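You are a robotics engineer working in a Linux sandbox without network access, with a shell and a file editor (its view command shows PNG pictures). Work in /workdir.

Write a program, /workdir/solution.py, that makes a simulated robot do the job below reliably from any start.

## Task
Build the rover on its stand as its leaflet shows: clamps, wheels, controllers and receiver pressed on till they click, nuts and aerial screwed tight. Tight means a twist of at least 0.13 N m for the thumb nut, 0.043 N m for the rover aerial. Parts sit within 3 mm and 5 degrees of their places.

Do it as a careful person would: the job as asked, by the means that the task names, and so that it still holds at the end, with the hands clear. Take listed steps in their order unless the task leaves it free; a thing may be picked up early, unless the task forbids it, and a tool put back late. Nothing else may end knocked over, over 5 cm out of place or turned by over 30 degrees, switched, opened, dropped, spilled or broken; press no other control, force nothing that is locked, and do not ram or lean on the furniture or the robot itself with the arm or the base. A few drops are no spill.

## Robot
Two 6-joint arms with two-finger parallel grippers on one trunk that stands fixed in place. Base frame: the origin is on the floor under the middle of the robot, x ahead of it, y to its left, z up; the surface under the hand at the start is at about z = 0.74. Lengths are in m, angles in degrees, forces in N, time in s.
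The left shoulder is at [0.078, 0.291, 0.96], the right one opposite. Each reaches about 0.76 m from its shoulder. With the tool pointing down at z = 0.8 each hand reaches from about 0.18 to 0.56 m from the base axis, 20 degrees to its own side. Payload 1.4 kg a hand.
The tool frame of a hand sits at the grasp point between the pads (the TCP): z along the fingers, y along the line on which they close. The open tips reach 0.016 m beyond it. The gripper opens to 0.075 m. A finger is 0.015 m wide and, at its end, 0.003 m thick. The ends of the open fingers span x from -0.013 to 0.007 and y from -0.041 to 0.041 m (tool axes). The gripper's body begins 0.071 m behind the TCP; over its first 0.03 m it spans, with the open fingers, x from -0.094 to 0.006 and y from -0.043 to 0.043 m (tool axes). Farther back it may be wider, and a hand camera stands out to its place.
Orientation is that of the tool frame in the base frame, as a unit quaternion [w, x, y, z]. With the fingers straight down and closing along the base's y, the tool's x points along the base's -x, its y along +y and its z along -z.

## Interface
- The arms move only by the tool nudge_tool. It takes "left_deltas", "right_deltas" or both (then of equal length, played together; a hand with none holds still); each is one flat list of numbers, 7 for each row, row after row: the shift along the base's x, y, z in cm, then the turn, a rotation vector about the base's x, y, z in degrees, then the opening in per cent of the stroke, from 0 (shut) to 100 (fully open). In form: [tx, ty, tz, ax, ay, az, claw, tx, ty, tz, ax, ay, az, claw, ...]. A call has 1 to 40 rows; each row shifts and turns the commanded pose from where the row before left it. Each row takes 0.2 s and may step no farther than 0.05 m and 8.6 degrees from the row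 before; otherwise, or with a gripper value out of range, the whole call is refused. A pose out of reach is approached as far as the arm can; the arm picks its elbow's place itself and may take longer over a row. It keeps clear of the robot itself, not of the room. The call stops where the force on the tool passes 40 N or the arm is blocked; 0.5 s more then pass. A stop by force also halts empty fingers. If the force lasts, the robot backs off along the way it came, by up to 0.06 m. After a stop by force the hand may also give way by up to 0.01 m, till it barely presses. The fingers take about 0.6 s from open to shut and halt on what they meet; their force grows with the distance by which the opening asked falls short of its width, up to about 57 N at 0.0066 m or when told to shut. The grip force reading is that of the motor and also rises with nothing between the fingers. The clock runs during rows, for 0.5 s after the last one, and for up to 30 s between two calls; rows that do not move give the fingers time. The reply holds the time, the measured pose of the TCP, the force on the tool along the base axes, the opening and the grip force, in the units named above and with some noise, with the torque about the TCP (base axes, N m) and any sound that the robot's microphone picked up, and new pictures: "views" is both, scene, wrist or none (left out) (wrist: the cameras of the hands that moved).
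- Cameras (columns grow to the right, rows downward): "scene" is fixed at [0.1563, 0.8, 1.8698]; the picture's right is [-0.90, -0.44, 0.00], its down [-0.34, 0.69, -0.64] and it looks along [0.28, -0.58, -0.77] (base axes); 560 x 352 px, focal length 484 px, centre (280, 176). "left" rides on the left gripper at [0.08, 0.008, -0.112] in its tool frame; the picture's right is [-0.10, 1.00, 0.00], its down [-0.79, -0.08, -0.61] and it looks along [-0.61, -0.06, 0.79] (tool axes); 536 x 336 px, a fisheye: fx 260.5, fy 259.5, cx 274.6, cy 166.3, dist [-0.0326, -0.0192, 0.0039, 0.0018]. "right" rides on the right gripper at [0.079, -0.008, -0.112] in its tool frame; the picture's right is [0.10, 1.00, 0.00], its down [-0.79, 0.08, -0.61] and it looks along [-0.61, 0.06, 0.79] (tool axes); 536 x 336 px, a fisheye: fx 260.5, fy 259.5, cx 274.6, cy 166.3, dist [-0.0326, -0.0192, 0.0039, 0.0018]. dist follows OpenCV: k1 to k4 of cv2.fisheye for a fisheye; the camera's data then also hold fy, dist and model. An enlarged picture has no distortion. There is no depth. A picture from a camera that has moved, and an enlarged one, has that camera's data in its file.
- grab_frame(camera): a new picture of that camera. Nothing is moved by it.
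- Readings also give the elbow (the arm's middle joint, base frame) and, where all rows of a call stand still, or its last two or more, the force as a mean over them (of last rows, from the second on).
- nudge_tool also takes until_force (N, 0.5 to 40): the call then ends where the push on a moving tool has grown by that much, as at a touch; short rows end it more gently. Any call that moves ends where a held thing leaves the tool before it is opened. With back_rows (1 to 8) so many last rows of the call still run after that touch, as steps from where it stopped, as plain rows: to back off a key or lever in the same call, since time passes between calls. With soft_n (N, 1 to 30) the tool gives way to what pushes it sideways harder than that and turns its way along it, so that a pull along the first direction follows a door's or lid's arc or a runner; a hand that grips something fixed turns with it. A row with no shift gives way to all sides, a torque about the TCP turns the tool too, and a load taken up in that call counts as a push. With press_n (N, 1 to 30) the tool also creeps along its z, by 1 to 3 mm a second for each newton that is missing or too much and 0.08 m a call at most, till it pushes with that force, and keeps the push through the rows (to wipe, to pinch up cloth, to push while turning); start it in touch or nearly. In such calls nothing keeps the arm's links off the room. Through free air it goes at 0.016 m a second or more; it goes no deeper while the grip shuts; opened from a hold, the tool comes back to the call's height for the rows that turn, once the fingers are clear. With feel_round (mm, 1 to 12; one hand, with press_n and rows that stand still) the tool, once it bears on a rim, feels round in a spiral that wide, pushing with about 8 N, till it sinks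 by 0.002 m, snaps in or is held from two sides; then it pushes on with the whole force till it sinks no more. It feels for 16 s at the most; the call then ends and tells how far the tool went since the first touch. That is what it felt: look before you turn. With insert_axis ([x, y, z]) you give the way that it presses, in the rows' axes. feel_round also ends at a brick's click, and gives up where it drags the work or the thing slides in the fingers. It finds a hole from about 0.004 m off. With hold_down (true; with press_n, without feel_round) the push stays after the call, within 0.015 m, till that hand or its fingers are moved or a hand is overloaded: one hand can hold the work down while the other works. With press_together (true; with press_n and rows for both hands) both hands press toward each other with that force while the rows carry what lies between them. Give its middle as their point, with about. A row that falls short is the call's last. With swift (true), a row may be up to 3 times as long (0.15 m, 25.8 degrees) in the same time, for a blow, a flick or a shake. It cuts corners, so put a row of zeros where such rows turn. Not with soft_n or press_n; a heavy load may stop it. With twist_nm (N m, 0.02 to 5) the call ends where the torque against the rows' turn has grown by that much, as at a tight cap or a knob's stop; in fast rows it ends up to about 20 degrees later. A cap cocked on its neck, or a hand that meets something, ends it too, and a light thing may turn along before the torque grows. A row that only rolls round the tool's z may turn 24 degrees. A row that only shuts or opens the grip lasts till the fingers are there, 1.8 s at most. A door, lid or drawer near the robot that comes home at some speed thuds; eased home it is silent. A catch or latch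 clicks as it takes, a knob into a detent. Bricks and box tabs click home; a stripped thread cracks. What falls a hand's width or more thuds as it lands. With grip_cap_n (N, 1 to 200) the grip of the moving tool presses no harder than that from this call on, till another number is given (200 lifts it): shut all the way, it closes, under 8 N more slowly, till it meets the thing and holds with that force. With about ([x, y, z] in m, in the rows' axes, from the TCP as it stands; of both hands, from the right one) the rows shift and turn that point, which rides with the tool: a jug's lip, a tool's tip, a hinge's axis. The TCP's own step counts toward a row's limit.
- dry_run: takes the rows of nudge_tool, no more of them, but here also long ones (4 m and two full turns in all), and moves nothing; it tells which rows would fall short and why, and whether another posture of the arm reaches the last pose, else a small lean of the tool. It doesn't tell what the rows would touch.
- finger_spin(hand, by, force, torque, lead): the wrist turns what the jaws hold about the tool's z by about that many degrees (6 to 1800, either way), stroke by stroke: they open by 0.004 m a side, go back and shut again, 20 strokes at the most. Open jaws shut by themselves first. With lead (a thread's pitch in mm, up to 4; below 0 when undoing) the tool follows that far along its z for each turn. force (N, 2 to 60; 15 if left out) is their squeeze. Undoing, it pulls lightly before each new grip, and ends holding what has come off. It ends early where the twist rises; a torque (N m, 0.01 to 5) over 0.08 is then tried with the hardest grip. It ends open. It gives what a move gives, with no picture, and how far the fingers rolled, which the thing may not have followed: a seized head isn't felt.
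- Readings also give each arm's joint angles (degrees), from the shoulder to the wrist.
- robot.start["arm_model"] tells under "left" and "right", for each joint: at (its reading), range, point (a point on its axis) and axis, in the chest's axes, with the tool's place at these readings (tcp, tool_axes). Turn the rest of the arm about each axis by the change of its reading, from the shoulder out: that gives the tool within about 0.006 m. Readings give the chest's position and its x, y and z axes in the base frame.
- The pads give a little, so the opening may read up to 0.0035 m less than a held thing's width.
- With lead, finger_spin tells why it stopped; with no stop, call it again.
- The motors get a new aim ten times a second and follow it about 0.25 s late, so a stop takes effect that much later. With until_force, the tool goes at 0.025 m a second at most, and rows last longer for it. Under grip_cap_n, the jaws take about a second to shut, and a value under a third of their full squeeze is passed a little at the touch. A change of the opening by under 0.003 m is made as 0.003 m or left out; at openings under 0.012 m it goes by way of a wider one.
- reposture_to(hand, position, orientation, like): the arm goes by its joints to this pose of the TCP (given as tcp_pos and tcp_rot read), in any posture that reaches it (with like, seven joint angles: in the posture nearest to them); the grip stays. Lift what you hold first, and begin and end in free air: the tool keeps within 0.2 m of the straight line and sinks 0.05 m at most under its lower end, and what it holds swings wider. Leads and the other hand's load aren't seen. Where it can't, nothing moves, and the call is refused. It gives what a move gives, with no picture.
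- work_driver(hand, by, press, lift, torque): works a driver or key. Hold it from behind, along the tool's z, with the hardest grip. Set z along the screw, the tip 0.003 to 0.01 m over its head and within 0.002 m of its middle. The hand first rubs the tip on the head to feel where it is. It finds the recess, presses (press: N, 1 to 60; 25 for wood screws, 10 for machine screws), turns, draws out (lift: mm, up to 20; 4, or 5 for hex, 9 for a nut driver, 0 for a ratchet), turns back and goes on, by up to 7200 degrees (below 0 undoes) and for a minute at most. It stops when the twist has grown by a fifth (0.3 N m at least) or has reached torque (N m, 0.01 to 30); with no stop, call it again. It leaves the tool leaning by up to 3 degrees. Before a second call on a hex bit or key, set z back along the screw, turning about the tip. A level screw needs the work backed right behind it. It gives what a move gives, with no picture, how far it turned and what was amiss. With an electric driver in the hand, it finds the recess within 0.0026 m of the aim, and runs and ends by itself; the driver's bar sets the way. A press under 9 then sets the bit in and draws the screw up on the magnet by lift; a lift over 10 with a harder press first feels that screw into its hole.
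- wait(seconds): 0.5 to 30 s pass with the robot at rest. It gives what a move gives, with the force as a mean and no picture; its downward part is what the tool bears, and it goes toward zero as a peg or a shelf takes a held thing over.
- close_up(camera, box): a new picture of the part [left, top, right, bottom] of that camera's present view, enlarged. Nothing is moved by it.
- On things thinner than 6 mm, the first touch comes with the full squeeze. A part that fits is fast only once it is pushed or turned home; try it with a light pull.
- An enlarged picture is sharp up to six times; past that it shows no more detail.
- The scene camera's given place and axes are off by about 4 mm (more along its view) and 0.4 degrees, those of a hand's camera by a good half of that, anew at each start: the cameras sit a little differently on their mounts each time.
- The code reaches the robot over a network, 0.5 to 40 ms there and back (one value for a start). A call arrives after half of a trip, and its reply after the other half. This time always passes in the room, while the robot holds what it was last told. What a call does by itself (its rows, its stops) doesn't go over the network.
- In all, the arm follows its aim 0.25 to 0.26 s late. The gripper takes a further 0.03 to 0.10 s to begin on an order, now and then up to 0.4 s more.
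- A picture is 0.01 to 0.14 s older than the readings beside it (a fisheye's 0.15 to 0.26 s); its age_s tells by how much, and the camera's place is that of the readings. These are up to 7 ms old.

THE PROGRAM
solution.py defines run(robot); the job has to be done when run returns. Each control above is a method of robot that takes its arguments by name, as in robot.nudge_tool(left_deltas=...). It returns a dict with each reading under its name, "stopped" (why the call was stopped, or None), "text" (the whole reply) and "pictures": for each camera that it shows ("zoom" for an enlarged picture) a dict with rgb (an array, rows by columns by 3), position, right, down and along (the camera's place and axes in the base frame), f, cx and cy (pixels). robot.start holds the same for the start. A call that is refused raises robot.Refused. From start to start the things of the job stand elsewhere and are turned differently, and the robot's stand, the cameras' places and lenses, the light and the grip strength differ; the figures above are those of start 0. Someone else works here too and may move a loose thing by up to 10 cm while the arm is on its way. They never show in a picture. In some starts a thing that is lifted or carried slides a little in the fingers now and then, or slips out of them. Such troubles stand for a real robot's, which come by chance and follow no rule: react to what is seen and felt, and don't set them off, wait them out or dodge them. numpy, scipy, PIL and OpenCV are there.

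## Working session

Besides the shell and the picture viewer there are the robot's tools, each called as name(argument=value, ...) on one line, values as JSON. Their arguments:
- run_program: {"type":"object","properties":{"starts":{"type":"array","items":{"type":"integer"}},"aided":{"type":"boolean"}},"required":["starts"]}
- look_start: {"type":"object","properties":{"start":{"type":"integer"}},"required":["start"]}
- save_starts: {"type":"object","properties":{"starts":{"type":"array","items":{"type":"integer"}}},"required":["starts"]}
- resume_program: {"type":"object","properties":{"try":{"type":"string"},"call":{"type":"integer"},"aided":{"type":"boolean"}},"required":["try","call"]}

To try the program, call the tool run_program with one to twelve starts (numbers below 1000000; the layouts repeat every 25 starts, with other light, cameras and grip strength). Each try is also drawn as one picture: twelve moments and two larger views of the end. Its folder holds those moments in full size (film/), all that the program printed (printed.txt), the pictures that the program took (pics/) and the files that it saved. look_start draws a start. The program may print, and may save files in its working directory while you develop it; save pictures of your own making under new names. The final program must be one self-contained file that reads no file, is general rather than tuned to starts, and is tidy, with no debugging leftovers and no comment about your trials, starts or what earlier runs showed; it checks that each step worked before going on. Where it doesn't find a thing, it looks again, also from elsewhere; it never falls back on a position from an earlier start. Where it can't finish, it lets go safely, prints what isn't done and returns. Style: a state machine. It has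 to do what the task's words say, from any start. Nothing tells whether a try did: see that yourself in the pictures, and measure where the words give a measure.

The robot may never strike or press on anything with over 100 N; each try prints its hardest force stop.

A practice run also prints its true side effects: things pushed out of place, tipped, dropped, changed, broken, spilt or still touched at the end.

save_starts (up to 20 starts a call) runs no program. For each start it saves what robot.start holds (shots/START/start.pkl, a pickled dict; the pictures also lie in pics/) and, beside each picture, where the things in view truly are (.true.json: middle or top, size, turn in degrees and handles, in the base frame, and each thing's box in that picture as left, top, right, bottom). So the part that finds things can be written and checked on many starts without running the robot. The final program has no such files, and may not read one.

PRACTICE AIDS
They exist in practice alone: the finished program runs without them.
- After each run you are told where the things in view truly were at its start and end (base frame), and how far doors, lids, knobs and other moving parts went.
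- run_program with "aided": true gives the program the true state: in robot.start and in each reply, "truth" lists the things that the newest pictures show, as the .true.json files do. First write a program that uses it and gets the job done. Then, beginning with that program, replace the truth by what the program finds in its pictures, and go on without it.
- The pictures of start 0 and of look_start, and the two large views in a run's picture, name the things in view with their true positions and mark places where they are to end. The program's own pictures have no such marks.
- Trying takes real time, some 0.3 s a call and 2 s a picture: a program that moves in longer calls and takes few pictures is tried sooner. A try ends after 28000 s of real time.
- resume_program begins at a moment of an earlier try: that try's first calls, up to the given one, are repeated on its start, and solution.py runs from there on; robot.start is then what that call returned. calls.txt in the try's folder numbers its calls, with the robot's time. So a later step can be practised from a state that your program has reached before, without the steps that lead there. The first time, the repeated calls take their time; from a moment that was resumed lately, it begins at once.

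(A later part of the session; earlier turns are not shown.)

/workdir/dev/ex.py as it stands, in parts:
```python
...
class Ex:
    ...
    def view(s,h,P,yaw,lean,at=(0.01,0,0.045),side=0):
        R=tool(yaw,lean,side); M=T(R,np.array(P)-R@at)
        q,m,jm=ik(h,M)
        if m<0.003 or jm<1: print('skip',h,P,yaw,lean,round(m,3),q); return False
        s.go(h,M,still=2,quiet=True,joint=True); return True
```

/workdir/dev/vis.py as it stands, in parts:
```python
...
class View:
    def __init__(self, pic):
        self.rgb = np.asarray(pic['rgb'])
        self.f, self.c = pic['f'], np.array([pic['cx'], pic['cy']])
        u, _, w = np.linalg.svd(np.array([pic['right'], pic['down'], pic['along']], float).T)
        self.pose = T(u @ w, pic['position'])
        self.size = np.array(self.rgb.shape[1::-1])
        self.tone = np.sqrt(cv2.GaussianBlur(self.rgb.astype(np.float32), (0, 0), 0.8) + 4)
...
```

View /tmp/a.png

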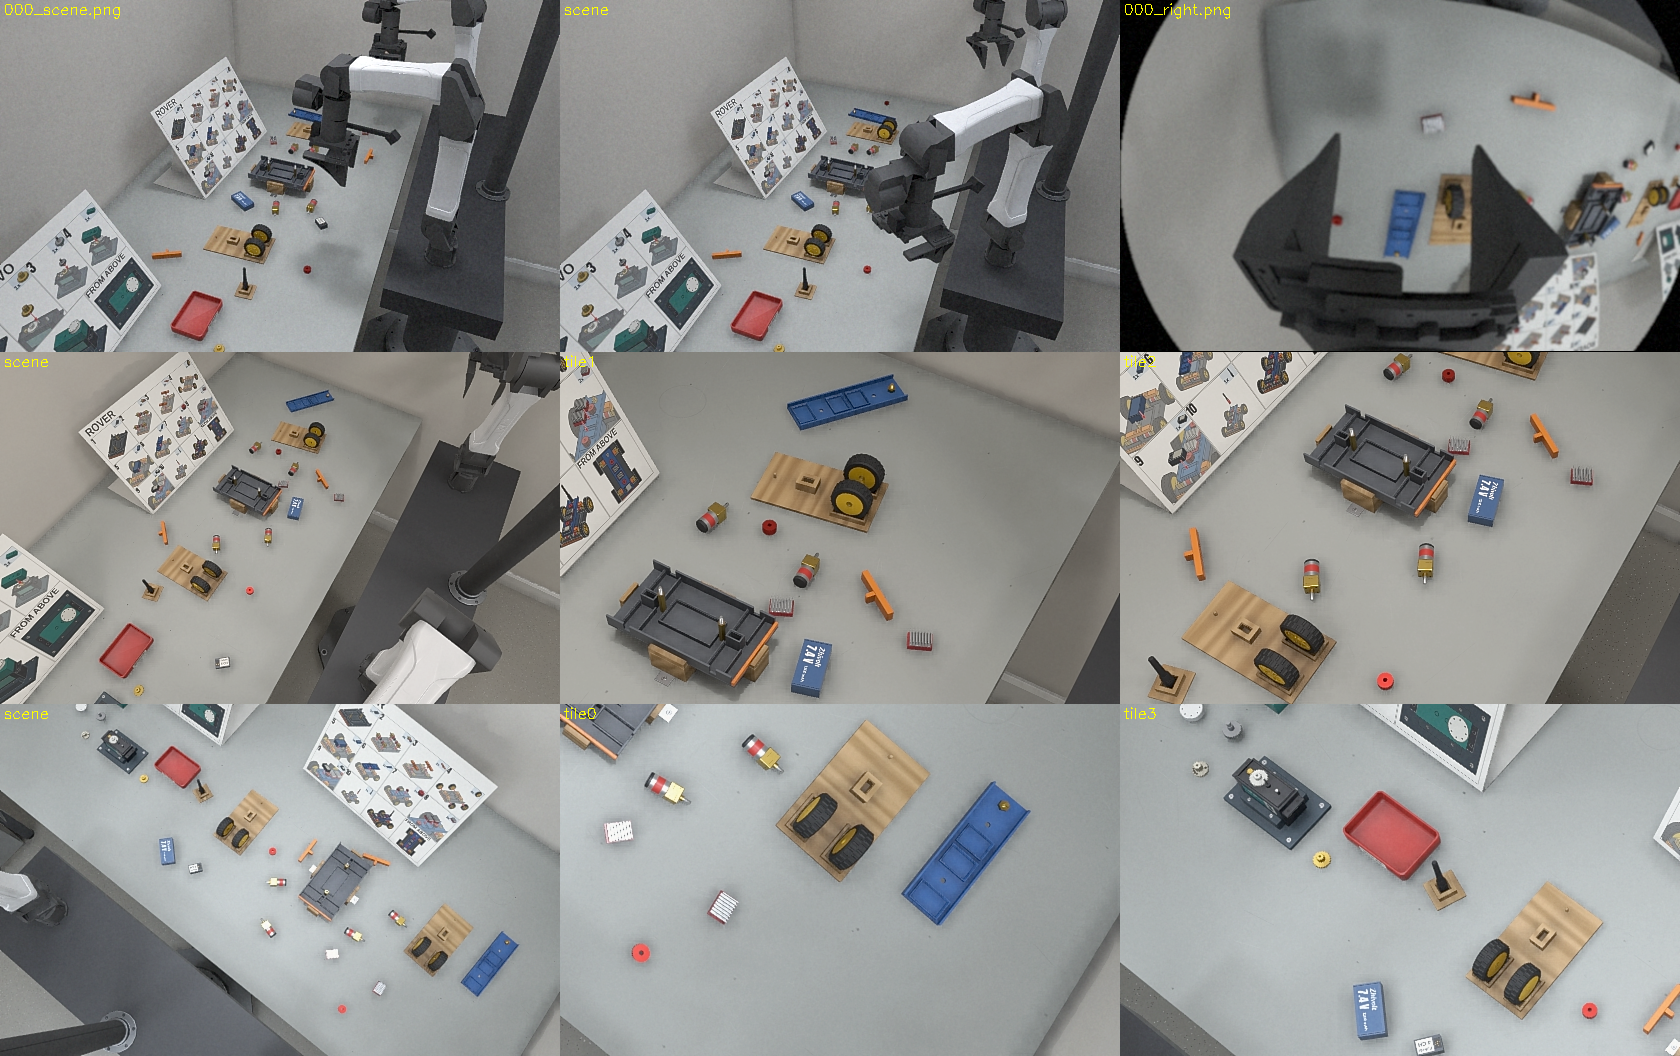

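```bash
mkdir -p /workdir/src && cd /workdir/src && cat > a_geometry.py <<'EOF'
"""Builds the rover on its stand, step by step as its leaflet shows.

The arms read their own pose some degrees off, so everything is guided by sight: solid models of the parts
are fitted to the edges in enlarged pictures, and each sight of the chassis improves the arms' calibration.
Poses are 4 x 4 matrices in metres; angles are in degrees; the models are written in millimetres.
"""
import itertools

import cv2
import numpy as np
from scipy.spatial.transform import Rotation

MM = 0.001
UP = np.array([0.0, 0.0, 1.0])
TABLE = 0.74
STAND = 0.0325
SIDE = {'left': 1, 'right': -1}


# ---------------------------------------------------------------- poses

def rx(a):
    c, s = np.cos(np.radians(a)), np.sin(np.radians(a))
    return np.array([[1, 0, 0], [0, c, -s], [0, s, c]])


def ry(a):
    c, s = np.cos(np.radians(a)), np.sin(np.radians(a))
    return np.array([[c, 0, s], [0, 1, 0], [-s, 0, c]])


def rz(a):
    c, s = np.cos(np.radians(a)), np.sin(np.radians(a))
    return np.array([[c, -s, 0], [s, c, 0], [0, 0, 1]])


def pose(R=None, p=(0, 0, 0)):
    M = np.eye(4)
    M[:3, 3] = p
    if R is not None:
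        M[:3, :3] = R
    return M


def shift(x=0.0, y=0.0, z=0.0):
    """A pure shift, given in millimetres."""
    return pose(None, np.array([x, y, z]) * MM)


def inv(M):
    return pose(M[:3, :3].T, -M[:3, :3].T @ M[:3, 3])


def move(M, points):
    return points @ M[:3, :3].T + M[:3, 3]


def turn_vector(R):
    return np.degrees(Rotation.from_matrix(R).as_rotvec())


def turn_matrix(v):
    return cv2.Rodrigues(np.radians(np.asarray(v, float)))[0]


def small_pose(x):
    """The pose of six numbers: a turn in degrees and a shift in millimetres."""
    return pose(turn_matrix(x[:3]), np.asarray(x[3:]) * MM)


def six_numbers(M):
    return np.r_[turn_vector(M[:3, :3]), M[:3, 3] / MM]


def carry_over(M):
    """Takes the six numbers of a small motion from the frame M to the frame that M is given in."""
    R = M[:3, :3]
    return np.block([[R, np.zeros((3, 3))], [np.cross(M[:3, 3] / MM, R.T).T * np.pi / 180, R]])


def doubt(sigmas, frame=np.eye(4)):
    """The covariance of six independent errors that are given in the axes of frame."""
    A = carry_over(frame) * np.asarray(sigmas, float)
    return A @ A.T


def heading(v):
    return np.degrees(np.arctan2(v[1], v[0]))


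def wrap(a):
    return (a + 180) % 360 - 180


def tool_axes(yaw, lean, side=0.0):
    """Fingers down and camera behind, leaned outward about the closing line, then sideways, then turned."""
    return rz(yaw) @ ry(-lean) @ rx(side) @ np.diag([-1.0, 1.0, -1.0])


# ---------------------------------------------------------------- the arm's kinematics

UPPER, FORE, ELBOW_STEP, WRIST, HAND, CRANK = 0.264, 0.245, 0.06, 0.074, 0.1657, 0.044
LOW = np.array([-148.0, -88, 2, -88, 2, -118])
HIGH = np.array([173.0, 118, 175, 88, 178, 118])


def shoulder(hand):
    return np.array([0.06, 0.3 * SIDE[hand], 0.96])


def links(hand, q):
    """The frames after each joint, and last the TCP."""
    s = SIDE[hand]
    steps = [pose(rz(-s * q[0]), shoulder(hand)), pose(ry(q[1]), (0.02, 0, 0)), pose(ry(q[2]), (0, 0, UPPER)),
             pose(ry(q[3]), (-ELBOW_STEP, 0, FORE)), pose(rx(-s * (q[4] - 90)), (0, 0, WRIST)), pose(rz(-s * q[5])),
             pose(None, (CRANK, 0, HAND))]
    return list(itertools.accumulate(steps, np.matmul))


def forward(hand, q):
    return links(hand, q)[-1]


def inverse(hand, M):
    """The joint angles for a TCP pose, the reach to spare (m) and the least room to a joint's end."""
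    s, R = SIDE[hand], M[:3, :3]
    w = M[:3, 3] - HAND * R[:, 2] - CRANK * R[:, 0] - shoulder(hand)
    yaw = heading(w)
    A = rz(-yaw) @ R
    pitch = np.degrees(np.arctan2(A[0, 2], A[2, 2])) % 360
    swing = np.degrees(np.arcsin(np.clip(A[1, 2], -1, 1)))
    roll = heading((rx(swing) @ ry(-pitch) @ A)[:, 0])
    r = np.hypot(w[0], w[1]) - 0.02 - WRIST * np.sin(np.radians(pitch))
    z = w[2] - WRIST * np.cos(np.radians(pitch))
    span, fore = np.hypot(r, z), np.hypot(FORE, ELBOW_STEP)
    bend = np.arccos(np.clip((span ** 2 - UPPER ** 2 - fore ** 2) / (2 * UPPER * fore), -1, 1))
    q2 = np.degrees(np.arctan2(r, z) - np.arctan2(fore * np.sin(bend), UPPER + fore * np.cos(bend)))
    q3 = np.degrees(bend + np.arctan2(ELBOW_STEP, FORE))
    q = np.array([-s * yaw, q2, q3, pitch - q2 - q3, 90 + s * swing, -s * roll])
    return q, UPPER + fore - span, min((q - LOW).min(), (HIGH - q).min())
EOF
cat > b_models.py <<'EOF'
from a_geometry import *  #dev


# ---------------------------------------------------------------- solid models

class Solid:
    """A convex body between two matching polygons. An unseen one only hides and blocks."""

    def __init__(self, lower, upper, paint, seen=True):
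        lower, upper = np.array(lower, float) * MM, np.array(upper, float) * MM
        n = len(lower)
        i = np.arange(n)
        j = (i + 1) % n
        self.corners = np.vstack([lower, upper])
        self.centre = self.corners.mean(0)
        self.radius = np.linalg.norm(self.corners - self.centre, axis=1).max()
        caps = [np.cross(p - p.mean(0), p[j] - p.mean(0)).sum(0) for p in (lower, upper)]
        normals = np.vstack([caps, np.cross(upper[j] - lower, upper - lower[j])])
        normals /= np.linalg.norm(normals, axis=1)[:, None]
        anchors = np.vstack([lower[0], upper[0], lower])
        self.normals = normals * np.sign(((anchors - self.centre) * normals).sum(1))[:, None]
        self.offsets = (anchors * self.normals).sum(1)
        self.edges = np.vstack([np.c_[i, j, 0 * i, 2 + i], np.c_[n + i, n + j, 0 * i + 1, 2 + i],
                                np.c_[j, n + j, 2 + i, 2 + j]])
        self.sharp = (normals[self.edges[:, 2]] * normals[self.edges[:, 3]]).sum(1) ** 2 < 0.72
        self.paint, self.seen = paint, seen


def span(half, at=0.0):
    return at - half, at + half


def taper(lower, upper, zs, paint, seen=True):
    """A body between two upright rectangles, each given as (xs, ys)."""
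    rings = [[(xs[0], ys[0], z), (xs[1], ys[0], z), (xs[1], ys[1], z), (xs[0], ys[1], z)]
             for (xs, ys), z in zip((lower, upper), zs)]
    return Solid(*rings, paint, seen)


def box(xs, ys, zs, paint, seen=True):
    return taper((xs, ys), (xs, ys), zs, paint, seen)


def rod(radii, zs, paint, x=0.0, sides=24, seen=True):
    a = np.arange(sides) * 2 * np.pi / sides
    rings = [np.c_[x + r * np.cos(a), r * np.sin(a), 0 * a + z] for r, z in zip(np.broadcast_to(radii, 2), zs)]
    return Solid(*rings, paint, seen)


def fence(x, inner, outer, zs, paint, y=0.0):
    return ([box(span(outer[0], x), (y + s * inner[1], y + s * outer[1]), zs, paint) for s in (-1, 1)]
            + [box((x + s * inner[0], x + s * outer[0]), span(outer[1], y), zs, paint) for s in (-1, 1)])


AXLE, POST, POST_TOP, STUD_TOP, SOCKET_TOP = 62.1, 43.55, 33.2, 44.9, 20.35
DECK_FLOOR, MAST, MAST_FOOT, MAST_TOP = 3.0, 72.8, 8.2, 14.7


def chassis_model():
    solids = [box(span(91.8), span(52.07), (-2.6, 0), 'dark'), box((-92, -88.3), span(51.9), (0, 6.4), 'orange'),
              *fence(0, (35.5, 18), (37.7, 20.2), (0, 5.4), 'dark')]
    for s in (-1, 1):
        wall = (s * 49.3, s * 52.07)
        solids += [box(span(AXLE - 4.6), wall, (0, 15.6), 'dark'),
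                   *fence(s * AXLE, (7.46, 3.1), (10.04, 6.04), (0, SOCKET_TOP), 'dark'),
                   rod(4.55, (0, POST_TOP), 'brass', s * POST, 6),
                   rod(2.5, (POST_TOP, STUD_TOP - 1.5), 'steel', s * POST),
                   rod((2.5, 1.5), (STUD_TOP - 1.5, STUD_TOP), 'steel', s * POST),
                   box(span(25.9), (s * 52.7, s * 59.9), (-32.5, 4.7), 'wood'),
                   box((s * 92.2, s * 98.4), span(16.9), (-32.5, 4.7), 'wood')]
        for e in (-1, 1):
            solids += [box((e * (AXLE + 4.6), e * 88), wall, (0, 15.6), 'dark'),
                       box(span(4.6, e * AXLE), wall, (0, 5), 'dark')]
            solids += [box((e * AXLE + k * 10.43, e * AXLE + k * 13), (s * 6.5, s * 49.3), (0, 7), 'dark')
                       for k in (-1, 1)]
    return solids


MODELS = {
    'chassis': chassis_model(),
    'motor': [rod((9, 10), (-28.5, -27.5), 'black'), rod(10, (-27.5, -24.7), 'black'), rod(10, (-24.7, -19.6), 'steel'),
              rod(10, (-19.6, -9.7), 'red'), rod(10, (-9.7, -3.6), 'steel'),
              box(span(9.85), span(9.85), (-3.6, 12.6), 'brass'), rod(3.5, (12.6, 18), 'brass'),
              rod(2.5, (18, 27), 'steel'), rod((2.5, 1.5), (27, 28.5), 'steel')],
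    'clamp': [box(span(37.9), span(7.85), (0, 8.4), 'orange'), box(span(3), span(7.2), (-11, 0), 'orange'),
              taper((span(1.9), span(6)), (span(3), span(7.2)), (-12, -11), 'orange')],
    'wheel': [rod(27.2, span(10), 'black', sides=48), rod(19.4, span(10.05), 'yellow', sides=36)],
    'battery': [box(span(34.9), span(17.4), (0, 18.7), 'blue')],
    'deck': [box(span(88), span(26.05), (0, DECK_FLOOR), 'blue'),
             *[box(span(88), (s * 23.8, s * 26.05), (DECK_FLOOR, 9.45), 'blue') for s in (-1, 1)],
             *fence(15.7, (10.9, 15.9), (13.1, 18.05), (DECK_FLOOR, 7.4), 'blue'),
             *fence(-15.3, (10.9, 15.9), (13.1, 18.05), (DECK_FLOOR, 7.4), 'blue'),
             *fence(-71.4, (10.9, 17.4), (13.1, 19.55), (DECK_FLOOR, 7.4), 'blue'),
             *[rod(3, (0.01, DECK_FLOOR + 0.01), 'hole', s * POST) for s in (-1, 1)],
             rod(6.5, (DECK_FLOOR, MAST_FOOT), 'brass', MAST, 6), rod(2.5, (MAST_FOOT, MAST_TOP - 1.5), 'steel', MAST),
             rod((2.5, 1.5), (MAST_TOP - 1.5, MAST_TOP), 'steel', MAST)],
    'nut': [rod(9.8, (0.5, 12.5), 'red'), rod(2.85, (1, 12.52), 'hole')],
    'controller': [box(span(15.45), span(10.7), (0, 7.1), 'red'), box(span(13.45), span(9.8), (7.1, 8.7), 'steel'),
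                   *[box(span(0.47, 3.71 * k), span(9.8), (8.7, 16.4), 'steel') for k in np.arange(-3.5, 4)]],
    'receiver': [box(span(17), span(10.75), (0, 12.3), 'dark'), box((-15, 6), span(8.9), (12.3, 12.32), 'white')],
    'aerial': [rod(6.1, (0, 25), 'black'), rod((6.1, 4.3), (25, 30), 'black'), rod((4.3, 3.5), (30, 73), 'black'),
               rod((3.5, 2), (73, 75), 'black')],
    'holder': [box(span(20), span(20), (0, 2.7), 'wood'), *fence(0, (7.8, 7.8), (12.2, 12.2), (2.7, 13.9), 'wood')],
}
EOF
cat > c_vision.py <<'EOF'
from b_models import *  #dev


# ---------------------------------------------------------------- seeing

HUES = {'red': (0, 14, 0.45), 'orange': (25, 9, 0.5), 'wood': (32, 10, 0.25), 'brass': (48, 12, 0.3),
        'yellow': (48, 10, 0.5), 'blue': (216, 16, 0.3)}
PAINTS = list(HUES) + ['dark', 'black', 'white']
DIRECTIONS = 8


def ramp(x, low, high):
    return np.clip((x - low) / (high - low), 0, 1)


def camera_pose(picture):
    u, _, w = np.linalg.svd(np.array([picture['right'], picture['down'], picture['along']], float).T)
    return pose(u @ w, picture['position'])


def table_colour(rgb):
    """The colour of the bare table: that of the bright and nearly grey part of a picture."""
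    pixels = rgb[::4, ::4].reshape(-1, 3).astype(float) + 1
    greyish = pixels[pixels.min(1) > 0.62 * pixels.max(1)]
    pixels = greyish if len(greyish) > 50 else pixels
    level = pixels.sum(1)
    return np.median(pixels[level >= 0.7 * np.percentile(level, 85)], axis=0)


class View:
    """A picture without distortion, with the maps that models are matched against."""

    def __init__(self, picture, cast_colour=None):
        self.rgb = np.asarray(picture['rgb'])
        self.f, self.centre = picture['f'], np.array([picture['cx'], picture['cy']])
        self.pose = camera_pose(picture)
        self.size = np.array(self.rgb.shape[1::-1])
        self.smooth = cv2.GaussianBlur(self.rgb.astype(np.float32), (0, 0), 0.8)
        self.tone = np.sqrt(self.smooth + 4)
        self.grey = table_colour(self.rgb) if cast_colour is None else cast_colour
        self.layers = {}

    def pixel(self, points):
        return self.f * points[..., :2] / np.maximum(points[..., 2:], 1e-3) + self.centre

    def ray(self, uv):
        xy = (np.asarray(uv, float) - self.centre) / self.f
        return np.concatenate([xy, np.ones_like(xy[..., :1])], -1)

    def inside(self, uv, margin=4):
        return (uv > margin).all(-1) & (uv < self.size - 1 - margin).all(-1)

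    def paints(self):
        """For each paint, how much each pixel looks like it (0 to 1)."""
        if 'paints' not in self.layers:
            hue, sat, val = cv2.split(cv2.cvtColor(self.smooth / self.grey.astype(np.float32), cv2.COLOR_RGB2HSV))
            maps = [ramp(np.abs(wrap(hue - h)), 1.6 * w, 0.8 * w) * ramp(sat, 0.6 * s, s) * ramp(val, 0.1, 0.2)
                    for h, w, s in HUES.values()]
            plain = ramp(sat, 0.55, 0.35)
            maps += [ramp(val, 0.8, 0.6) * plain, ramp(val, 0.7, 0.45) * plain, ramp(val, 0.8, 1) * ramp(sat, 0.3, 0.15)]
            self.layers['paints'] = np.array(maps, np.float32)
        return self.layers['paints']

    def maps(self, cell):
        """Edge strength by direction, then the paints, all shrunk to cells of that many pixels."""
        if cell not in self.layers:
            def shrink(image):
                return cv2.resize(image, None, fx=1 / cell, fy=1 / cell, interpolation=cv2.INTER_AREA)
            tone = cv2.GaussianBlur(self.tone, (0, 0), 0.25 * cell + 0.3)
            gx, gy = cv2.Sobel(tone, -1, 1, 0) / 4, cv2.Sobel(tone, -1, 0, 1) / 4
            xx, xy, yy = (gx * gx).sum(2), (gx * gy).sum(2), (gy * gy).sum(2)
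            angles = np.arange(DIRECTIONS) * np.pi / DIRECTIONS
            power = [xx * np.cos(a) ** 2 + yy * np.sin(a) ** 2 + xy * np.sin(2 * a) for a in angles]
            edges = [(2 * p - xx - yy) / (xx + yy + 0.2) for p in power]
            edges = [cv2.GaussianBlur(shrink(np.maximum(e, -0.3).astype(np.float32)), (0, 0), 0.7) for e in edges]
            self.layers[cell] = np.array(edges + [shrink(p) for p in self.paints()])
        return self.layers[cell]


def cast(bodies, rays):
    """Depth, normal and paint where camera rays (z = 1) first meet bodies: (solids, pose in the camera)."""
    depth, normal, paint = np.full(len(rays), 9.0), np.zeros((len(rays), 3)), np.full(len(rays), '', 'U8')
    unit = rays / np.linalg.norm(rays, axis=1)[:, None]
    for solids, M in bodies:
        eye, local = inv(M)[:3, 3], rays @ M[:3, :3]
        for s in solids:
            c = move(M, s.centre)
            near = np.nonzero(c @ c - (unit @ c) ** 2 < s.radius ** 2)[0]
            if len(near):
                slope = local[near] @ s.normals.T
                t = (s.offsets - s.normals @ eye) / np.where(np.abs(slope) < 1e-12, 1e-12, slope)
                enter = np.where(slope < 0, t, -np.inf)
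                face, first = enter.argmax(1), enter.max(1)
                hit = (first < np.where(slope >= 0, t, np.inf).min(1)) & (first > 0) & (first < depth[near] - 1e-6)
                k = near[hit]
                depth[k], normal[k], paint[k] = first[hit], s.normals[face[hit]] @ M[:3, :3].T, s.paint
    return depth, normal, paint


def across(view, M, points, tangents):
    """The pixels of edge points and the unit normals of their edges in the picture."""
    uv = view.pixel(move(M, points))
    along = view.pixel(move(M, points + 1e-4 * tangents)) - uv
    return uv, along[:, ::-1] * (1, -1) / (np.linalg.norm(along, axis=1)[:, None] + 1e-12)


def outline(view, solids, M, others=(), count=500):
    """Points on the model's visible edges and the edges' directions, in the model's frame."""
    eye = inv(M)[:3, 3]
    ends = []
    for s in solids:
        if s.seen:
            front = s.normals @ eye > s.offsets
            one, two = front[s.edges[:, 2]], front[s.edges[:, 3]]
            ends.append(s.corners[s.edges[(one != two) | (one & s.sharp), :2]])
    A, B = np.vstack(ends).transpose(1, 0, 2)
    length = np.clip(np.linalg.norm(view.pixel(move(M, B)) - view.pixel(move(M, A)), axis=1), 1e-6, 1000)
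    total = np.cumsum(length)
    marks = np.arange(0.5, total[-1], max(3.0, total[-1] / (3 * count)))
    e = np.searchsorted(total, marks)
    points = B[e] + ((total[e] - marks) / length[e])[:, None] * (A - B)[e]
    tangents = (B - A)[e] / np.linalg.norm((B - A)[e], axis=1)[:, None]
    uv, normal = across(view, M, points, tangents)
    z = move(M, points)[:, 2]
    keep = view.inside(uv) & (z > 0.02)
    points, tangents, uv, normal, z = points[keep], tangents[keep], uv[keep], normal[keep], z[keep]
    hits = cast([(solids, M), *others], view.ray(np.vstack([uv, uv - normal, uv + normal])))
    depth, facing, paint = (a.reshape((3, len(points)) + a.shape[1:]) for a in hits)
    differ = ((np.abs(depth[1] - depth[2]) > 12 * z / view.f) | ((facing[1] * facing[2]).sum(1) < 0.85)
              | (paint[1] != paint[2]))
    keep = (depth[0] > z - 0.2 * MM) & differ & (paint[1:] != 'finger').all(0)
    return points[keep], tangents[keep]


def patches(view, solids, M, others=(), count=150):
    """Points spread over the model's visible painted faces (in its frame), and the number of their paint."""
    uv = view.pixel(move(M, np.vstack([s.corners for s in solids])))
    low, high = np.clip(uv.min(0), 0, view.size), np.clip(uv.max(0), 0, view.size)
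    step = max(np.sqrt(np.prod(high - low) / (2.5 * count)), 1.0)
    grid = np.stack(np.meshgrid(*[np.arange(a, b + 1, step) for a, b in zip(low, high)]), -1).reshape(-1, 2)
    rays = view.ray(grid)
    depth, _, paint = cast([(solids, M)], rays)
    keep = np.isin(paint, PAINTS) & (depth < cast(others, rays)[0])
    return move(inv(M), rays[keep] * depth[keep, None]), np.array([PAINTS.index(p) for p in paint[keep]], int)


def paint_match(view, solids, M, others=()):
    """How well the picture has the model's paints where the model is (0 to 1)."""
    points, paint = patches(view, solids, M, others)
    if len(points) < 5:
        return 0.0
    u, v = np.clip(np.round(view.pixel(move(M, points))), 0, view.size - 1).astype(int).T
    return float(view.paints()[paint, v, u].mean())


def find_edges(view, uv, normal, reach):
    """The offset along each normal to the likeliest edge within reach (pixels), and that edge's strength."""
    steps = np.arange(-np.ceil(reach) - 2, np.ceil(reach) + 2.5)
    along = normal[:, ::-1] * (1, -1)
    grid = (uv[:, None, None] + normal[:, None, None] * steps[:, None, None]
            + along[:, None, None] * np.arange(-3, 3.1, 1.5)[:, None])
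    profile = cv2.remap(view.tone, grid.reshape(len(uv), -1, 2).astype(np.float32), None, cv2.INTER_LINEAR,
                        borderMode=cv2.BORDER_REPLICATE).reshape(grid.shape[:3] + (3,)).mean(2)
    g = np.linalg.norm(profile[:, 2:] - profile[:, :-2], axis=2)
    peak = (g[:, 1:-1] >= g[:, :-2]) & (g[:, 1:-1] >= g[:, 2:])
    k = (peak * np.minimum(g[:, 1:-1], 1.5) * np.exp(-(steps[2:-2] / reach) ** 2)).argmax(1)
    i = np.arange(len(uv))
    a, b, c = g[i, k], g[i, k + 1], g[i, k + 2]
    return steps[k + 2] + np.clip(0.5 * (a - c) / np.minimum(a - 2 * b + c, -1e-6), -1, 1), b * peak[i, k]


class Fit:
    """A model's pose in the camera, what the edges tell about it, and the share of them that was found."""

    def __init__(self, M, information=None, found=0.0, surprise=0.0):
        self.pose, self.information, self.found, self.surprise = M, information, found, surprise

    def merit(self):
        return self.found - 0.004 * self.surprise


def snap(view, solids, M, guess, covariance, others=(), reaches=(6, 5, 4, 3, 3, 2, 2)):
    """Pulls a model from the pose M onto the picture's edges, held by the guess and its covariance."""
    prior = np.linalg.inv(covariance)
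    for i, reach in enumerate(reaches):
        if i in (0, len(reaches) - 3):
            points, tangents = outline(view, solids, M, others)
            if len(points) < 12:
                return Fit(M)
        uv, normal = across(view, M, points, tangents)
        offset, strength = find_edges(view, uv, normal, reach)
        p = move(M, points)
        slope = np.c_[normal, -(normal * p[:, :2]).sum(1) / p[:, 2]] @ M[:3, :3] * (view.f / p[:, 2:])
        J = np.c_[np.cross(points, slope) * np.pi / 180, slope * MM]
        noise = np.hypot(0.4, 0.12 * MM * view.f / p[:, 2]) * np.sqrt(max(1.0, len(p) / 80))
        weight = np.minimum(strength / 0.6, 1) ** 2 / (1 + (2.5 * offset / reach) ** 2) ** 2 / noise ** 2
        information = J.T @ (J * weight[:, None])
        away = six_numbers(inv(guess) @ M)
        M = M @ small_pose(np.linalg.solve(information + prior, J.T @ (weight * offset) - prior @ away))
    close = np.abs(offset) < np.maximum(1.0, 0.25 * MM * view.f / p[:, 2])
    return Fit(M, information, float(np.mean(close & (strength > 0.25))), float(away @ prior @ away))


def slide(view, M, edges, faces, cell, reach):
    """The best shift (pixels) within reach of a model's edges and paints over the picture, and its score."""
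    maps = view.maps(cell)
    uv, normal = across(view, M, *edges)
    direction = np.round(np.arctan2(normal[:, 1], normal[:, 0]) / np.pi * DIRECTIONS).astype(int) % DIRECTIONS
    layer = np.r_[direction, DIRECTIONS + faces[1]]
    weight = np.r_[np.full(len(uv), 1 / max(len(uv), 1)), np.full(len(faces[1]), 0.4 / max(len(faces[1]), 1))]
    u, v = np.round((np.vstack([uv, view.pixel(move(M, faces[0]))]) + 0.5) / cell - 0.5).astype(int).T
    steps = np.arange(-int(reach / cell) - 1, int(reach / cell) + 2)
    rows = np.clip(v[:, None] + steps, 0, maps.shape[1] - 1)
    columns = np.clip(u[:, None] + steps, 0, maps.shape[2] - 1)
    score = np.tensordot(weight, maps[layer[:, None, None], rows[:, :, None], columns[:, None, :]], 1)
    score -= 0.04 * (steps[:, None] ** 2 + steps ** 2) / steps[-1] ** 2
    j, i = np.unravel_index(score.argmax(), score.shape)
    return np.array([steps[i], steps[j]]) * cell, score[j, i]


def locate(view, solids, guess, covariance, others=(), tries=60):
    """Finds a model near a guess of its pose in the camera: a wide search first, then the best finds are snapped."""
    edges = outline(view, solids, guess, others, 150)
    if len(edges[0]) < 12:
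        return Fit(guess)
    faces = patches(view, solids, guess, others, 80)
    middle = edges[0].mean(0)
    draws = np.random.default_rng(0).multivariate_normal(np.zeros(6), covariance, tries, method='eigh')
    poses = [guess] + [guess @ small_pose(x) for x in draws]
    home = view.pixel(move(guess, middle))
    reach = 2.6 * np.std([view.pixel(move(M, middle)) - home for M in poses], axis=0).max() + 4
    cell = int(np.clip(reach / 14, 2, 6))

    def centred(M, target):
        p = move(M, middle)
        return pose(None, view.ray(target) * p[2] - p) @ M

    finds = []
    for M in poses:
        step, score = slide(view, centred(M, home), edges, faces, cell, reach)
        finds.append((score, centred(M, home + step)))
    finds.sort(key=lambda f: -f[0])
    reaches = (3 * cell + 2, 2 * cell + 2, 2 * cell, 5, 4, 3, 3, 2, 2)
    best = max((snap(view, solids, M, guess, covariance, others, reaches) for _, M in finds[:5]), key=Fit.merit)
    return max([best, snap(view, solids, best.pose, guess, covariance, others)], key=Fit.merit)
EOF
cat > /workdir/dev/dv.py <<'EOF'
import sys,os,pickle,glob,time,json
sys.path.insert(0,'/workdir/src')
from c_vision import *
from PIL import Image
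np.set_printoptions(precision=2,suppress=True,linewidth=200)
def load(n):
    p=pickle.load(open(n if n.endswith('.pkl') else n+'.pkl','rb')); v=View(p); v.p=p; return v
def draw(view, bodies, others=(), scale=2, gamma=0.65, text=''):
    im = cv2.resize((255 * (view.rgb / 255.) ** gamma).astype(np.uint8), None, fx=scale, fy=scale, interpolation=cv2.INTER_CUBIC)
    for i, (solids, M) in enumerate(bodies):
        if not any(s.seen for s in solids): continue
        pts = outline(view, solids, M, [b for j, b in enumerate(bodies) if j != i] + list(others), 600)[0]
        for u in (view.pixel(move(M, pts)) + 0.5) * scale - 0.5:
            cv2.circle(im, (int(u[0] * 16), int(u[1] * 16)), 8*scale, [(0, 255, 0), (255, 0, 255), (0, 255, 255)][i % 3], -1, cv2.LINE_AA, 4)
    im=np.ascontiguousarray(im[::-1, ::-1]) if im.shape[0] == im.shape[1] else im
    cv2.putText(im,text,(5,16*scale),0,0.5*scale,(255,255,0),scale)
    return im
def montage(ims,cols,out='/tmp/a.png',size=None):
    if size: ims=[cv2.resize(i,None,fx=size/max(i.shape[:2]),fy=size/max(i.shape[:2]),interpolation=cv2.INTER_AREA) for i in ims]
    h=max(i.shape[0] for i in ims); w=max(i.shape[1] for i in ims); rows=(len(ims)+cols-1)//cols; im=np.zeros((rows*h,cols*w,3),np.uint8)
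    for k,a in enumerate(ims): im[k//cols*h:k//cols*h+a.shape[0],k%cols*w:k%cols*w+a.shape[1]]=a
    Image.fromarray(im).save(out)
EOF
cat > /workdir/dev/cal1.py <<'EOF'
from dv import *
S=MODELS['chassis']; out={}
for run,c in (('007_start1',(.608,-.028)),('007_start2',(.594,-.08)),('007_start6',(.55,-.162))):
    os.chdir('/workdir/runs/'+run); v=load('sc_ch'); C=pose(None,(*c,0.7725))
    f=locate(v,S,inv(v.pose)@C,doubt([.4,.4,3,8,8,5])); C=v.pose@f.pose; print(run,six_numbers(C),f.found)
    C=pose(rz(heading(C[:3,0])),np.r_[(v.pose[:3,3]+(C[:3,3]-v.pose[:3,3])*(0.7725-v.pose[2,3])/(C[2,3]-v.pose[2,3]))])
    data=[]
    for n in sorted(glob.glob('cal*.pkl')):
        v=load(n); t=time.time(); g=inv(v.pose)@C
        f=locate(v,S,g,doubt([4,4,4,8,8,8],inv(C)@v.p['tool']),tries=200)
        H=C@inv(f.pose)@inv(v.pose)@v.p['tool']; R=v.p['tool']
        print(n[3:5],v.p['cam'][0],v.p['q'],'%.2f'%f.found,turn_vector(H[:3,:3]@R[:3,:3].T),(H[:3,3]-R[:3,3])*1000,'%.1fs'%(time.time()-t))
        data.append(dict(hand=v.p['cam'],q=v.p['q'],read=R,true=H,found=f.found,info=f.information,fit=f.pose,cam=v.pose))
    out[run]=(C,data)
pickle.dump(out,open('/workdir/dev/cal1.pkl','wb'))
EOF
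cd /workdir/dev; python3 cal1.py
```

```text
007_start1 [  0.15  -0.04   0.04 603.25 -24.59 768.8 ] 0.8098391674550615
00 r [ 31.4  54.2  52.7  42.2 107.   26.5] 0.75 [ 2.39  1.17 -3.31] [-6.52  0.72 -0.04] 0.8s
01 r [ 29.7  60.   53.3  20.7 112.3  20.3] 0.42 [ 0.28  0.33 -2.91] [-3.    5.97 -2.73] 0.5s
02 r [28.1 70.  20.7 71.2 99.3 26.3] 0.75 [ 1.44  1.03 -4.08] [-4.97  1.11  2.91] 0.9s
03 r [ 25.9  58.   49.9  38.3  81.9 -11.7] 0.55 [ 1.61  2.22 -3.77] [-9.78 -4.66  0.48] 0.7s
04 r [ 30.7  48.   70.7  24.4  96.1 -56.5] 0.73 [ 2.63  2.03 -3.4 ] [-5.11 -8.85 -2.7 ] 0.9s
05 r [ 26.8  45.1  75.6  25.9 102.  107.9] 0.75 [ 2.37  1.37 -3.25] [-0.84  1.19  3.21] 0.9s
06 r [ 23.   65.8  28.5  68.2  65.2 -53.2] 0.79 [ 0.41  3.25 -3.94] [-4.18 -9.23  1.87] 0.8s
07 r [ 31.2  55.1  52.4  41.9 107.2  26.4] 0.74 [ 2.27  1.28 -3.57] [-5.44 -1.27 -0.29] 0.8s
08 r [ 31.6  55.2  51.3  42.4 107.3  26.8] 0.75 [ 2.41  1.14 -3.53] [-5.44 -0.99  0.27] 0.8s
09 r [ 31.3  55.   53.3  41.3 107.3  26.5] 0.75 [ 2.33  1.13 -3.37] [-6.19  1.34 -0.01] 0.8s
10 r [ 30.6  53.8  55.1  40.4 107.1  26. ] 0.76 [ 2.38  1.11 -3.39] [-6.27  0.81 -0.04] 0.8s
11 r [ 31.   54.1  53.5  41.3 107.1  26.3] 0.71 [ 2.41  1.1  -3.57] [-5.21 -1.27 -0.12] 0.8s
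12 r [ 31.   54.3  54.6  39.8 107.1  26.3] 0.73 [ 2.44  1.15 -3.5 ] [-5.09 -1.16  0.15] 0.7s
13 r [ 31.   54.4  53.   41.5 107.1  26.3] 0.72 [ 2.39  1.12 -3.51] [-5.39 -0.54  0.08] 0.8s
14 r [ 30.7  57.1  47.6  43.8 107.1  26. ] 0.73 [ 2.41  1.14 -3.31] [-6.29  1.3  -0.17] 0.7s
15 r [ 31.   55.   53.   41.9 107.1  26.2] 0.73 [ 2.37  1.15 -3.59] [-5.24 -0.96 -0.28] 0.8s
16 l [ 36.2  55.8  54.9  32.5  99.4 -52.1] 0.77 [ 0.2  -0.15 -1.87] [ 0.06  5.84 -1.1 ] 0.8s
17 l [ 32.3  53.   61.7  33.6 105.  112.7] 0.77 [ 0.04 -0.1  -2.07] [-4.67 -0.15 -1.54] 0.8s
007_start2 [ -0.3    0.31  -0.18 590.38 -81.23 769.31] 0.8300469483568075
00 r [ 27.   43.   73.   32.  105.1  22.3] 0.42 [-0.76  2.6   3.1 ] [-10.38  -6.01   3.06] 0.8s
01 r [ 25.4  49.7  73.2  10.3 109.2  17.2] 0.51 [-1.78  0.41  3.49] [-8.75 -5.38  0.88] 0.5s
02 r [23.8 50.9 57.3 53.2 98.2 22. ] 0.37 [1.47 2.68 4.53] [-7.43 -6.6  -0.71] 0.8s
03 r [ 21.3  47.7  68.4  30.5  79.5 -15.4] 0.74 [-0.71 -2.18  3.03] [-12.27  -6.56   1.96] 0.7s
04 r [ 28.4  53.4  55.8  48.  117.2  48. ] 0.57 [-0.74 -0.27  2.83] [-14.39  -5.85  -0.14] 0.7s
05 r [ 26.4  39.4  85.6  17.8  93.8 -60.1] 0.76 [-1.04 -1.54  3.  ] [-12.61  -4.78   2.43] 0.7s
06 r [ 21.8  37.3  89.3  19.2  99.4 103.5] 0.69 [-1.29 -1.37  3.1 ] [-15.12  -3.82   2.63] 0.8s
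07 r [ 18.4  52.3  53.7  58.3  64.1 -58. ] 0.76 [ 0.6  -2.88  2.78] [-10.26  -5.89   1.64] 0.8s
08 r [ 26.7  43.7  73.   31.6 104.8  22.3] 0.73 [-1.02 -0.72  2.95] [-13.    -6.67   1.1 ] 0.7s
09 r [ 27.4  43.7  72.4  32.  105.1  22.8] 0.46 [-0.63 -1.94  3.43] [-11.09  -6.65  -2.94] 1.1s
10 r [ 27.   43.5  73.4  31.5 105.1  22.6] 0.62 [-0.91 -0.06  3.25] [-12.95  -4.39   1.11] 0.9s
11 r [ 26.3  42.8  74.4  30.9 104.8  22.1] 0.70 [-1.05 -0.75  3.15] [-13.61  -4.55   1.28] 0.9s
12 r [ 26.7  42.9  73.5  31.3 104.8  22.3] 0.43 [-2.09 -2.87  2.12] [-13.28  -3.37  -2.03] 0.7s
13 r [ 26.8  43.4  74.6  29.7 104.8  22.3] 0.70 [-1.07 -0.77  2.99] [-12.91  -6.65   1.48] 0.8s
14 r [ 26.8  43.4  73.5  31.2 104.8  22.3] 0.73 [-1.05 -0.75  2.99] [-12.93  -6.37   1.18] 0.8s
15 r [ 26.5  44.8  69.9  32.5 104.8  22.2] 0.73 [-1.05 -0.84  3.17] [-13.78  -4.45   1.54] 0.7s
16 r [ 26.8  43.7  73.2  31.5 104.8  22.3] 0.72 [-1.01 -0.69  3.01] [-13.13  -6.26   1.05] 1.1s
17 l [ 41.2  65.8  36.1  42.1 102.5 -48.2] 0.74 [ 0.84 -4.64 -1.36] [-23.32 -14.04  12.77] 0.8s
007_start6 [   0.1    -0.01   -0.    543.36 -164.01  774.76] 0.8232217573221757
00 r [ 19.4  27.3  99.3  20.1 100.8  16.1] 0.77 [ 2.07  1.62 -5.48] [-7.11 10.63 -3.42] 0.8s
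01 r [ 18.4  35.5  99.7  -3.9 103.8  12. ] 0.40 [ 2.92  5.27 -4.67] [ 0.57 12.92 -5.44] 0.5s
02 r [16.  33.8 88.1 38.9 95.4 14.7] 0.78 [ 0.59  1.61 -5.94] [-7.75 11.9  -1.89] 0.8s
03 r [ 13.4  33.   93.2  21.8  75.2 -22.4] 0.32 [-2.19  4.48 -6.43] [-17.17  14.61  -0.94] 0.7s
04 r [ 21.8  34.   89.8  30.5 114.7  41.2] 0.74 [ 1.53 -0.05 -5.47] [-4.01  8.79 -2.62] 0.8s
05 r [ 18.6  25.2 108.6   8.7  89.  -66.3] 0.76 [ 2.05  3.13 -5.31] [-12.92   6.67  -8.35] 0.7s
06 r [ 13.   24.4 110.2  10.3  94.4  96.4] 0.73 [ 1.98  2.1  -5.46] [-2.48  6.31 -2.96] 0.8s
07 r [  9.8  36.8  80.6  51.5  62.1 -67.5] 0.77 [-0.77  4.78 -5.41] [-13.46   7.05  -2.07] 0.8s
08 r [ 19.3  27.7  99.2  20.1 100.8  15.9] 0.75 [ 1.98  1.64 -5.53] [-6.96 10.06 -3.65] 0.8s
09 r [ 20.   27.8  98.9  20.2 101.1  16.6] 0.40 [ 1.6   2.53 -5.87] [-13.    10.77   3.01] 0.8s
10 r [ 19.6  27.7  99.   20.  101.   16.2] 0.74 [ 1.98  1.59 -5.37] [-7.51 11.71 -3.54] 0.8s
11 r [ 18.8  27.6  99.7  19.7 100.7  15.5] 0.44 [ 1.22  1.73 -5.3 ] [-8.35 12.16 -2.57] 0.8s
12 r [ 19.3  27.6  99.7  19.8 100.9  16. ] 0.74 [ 1.99  1.64 -5.63] [-6.99  9.3  -3.66] 0.8s
13 r [ 19.3  28.  100.2  18.  100.9  16. ] 0.60 [ 2.08  1.25 -5.58] [-8.12  9.84 -3.48] 0.8s
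14 r [ 19.4  27.9  99.6  19.9 100.9  16.1] 0.58 [ 2.18  1.51 -5.66] [-7.19  9.21 -3.8 ] 0.8s
15 r [ 19.2  29.   96.6  20.6 100.8  15.8] 0.73 [ 2.02  1.61 -5.41] [-7.18 11.46 -3.59] 0.7s
16 r [ 19.4  27.9  99.2  20.1 100.9  16.1] 0.74 [ 1.98  1.64 -5.62] [-7.09  9.59 -3.83] 0.8s
```

```bash
cd /workdir; ls; wc -l src/* dev/*.py; ls runs shots
```

```text
dev
pics
runs
shots
solution.py
src
start0
  140 src/a_geometry.py
  104 src/b_models.py
  245 src/c_vision.py
   15 dev/cal1.py
   22 dev/dv.py
   55 dev/ex.py
   39 dev/kin.py
   26 dev/m_ch.py
   72 dev/meas.py
   17 dev/sheet.py
  121 dev/vis.py
  856 total
runs:
002_start1
003_start0
004_start7
005_start7
006_start7
007_start1
007_start2
007_start4
007_start6

shots:
0
1
10
11
2
3
4
5
6
7
8
9
```

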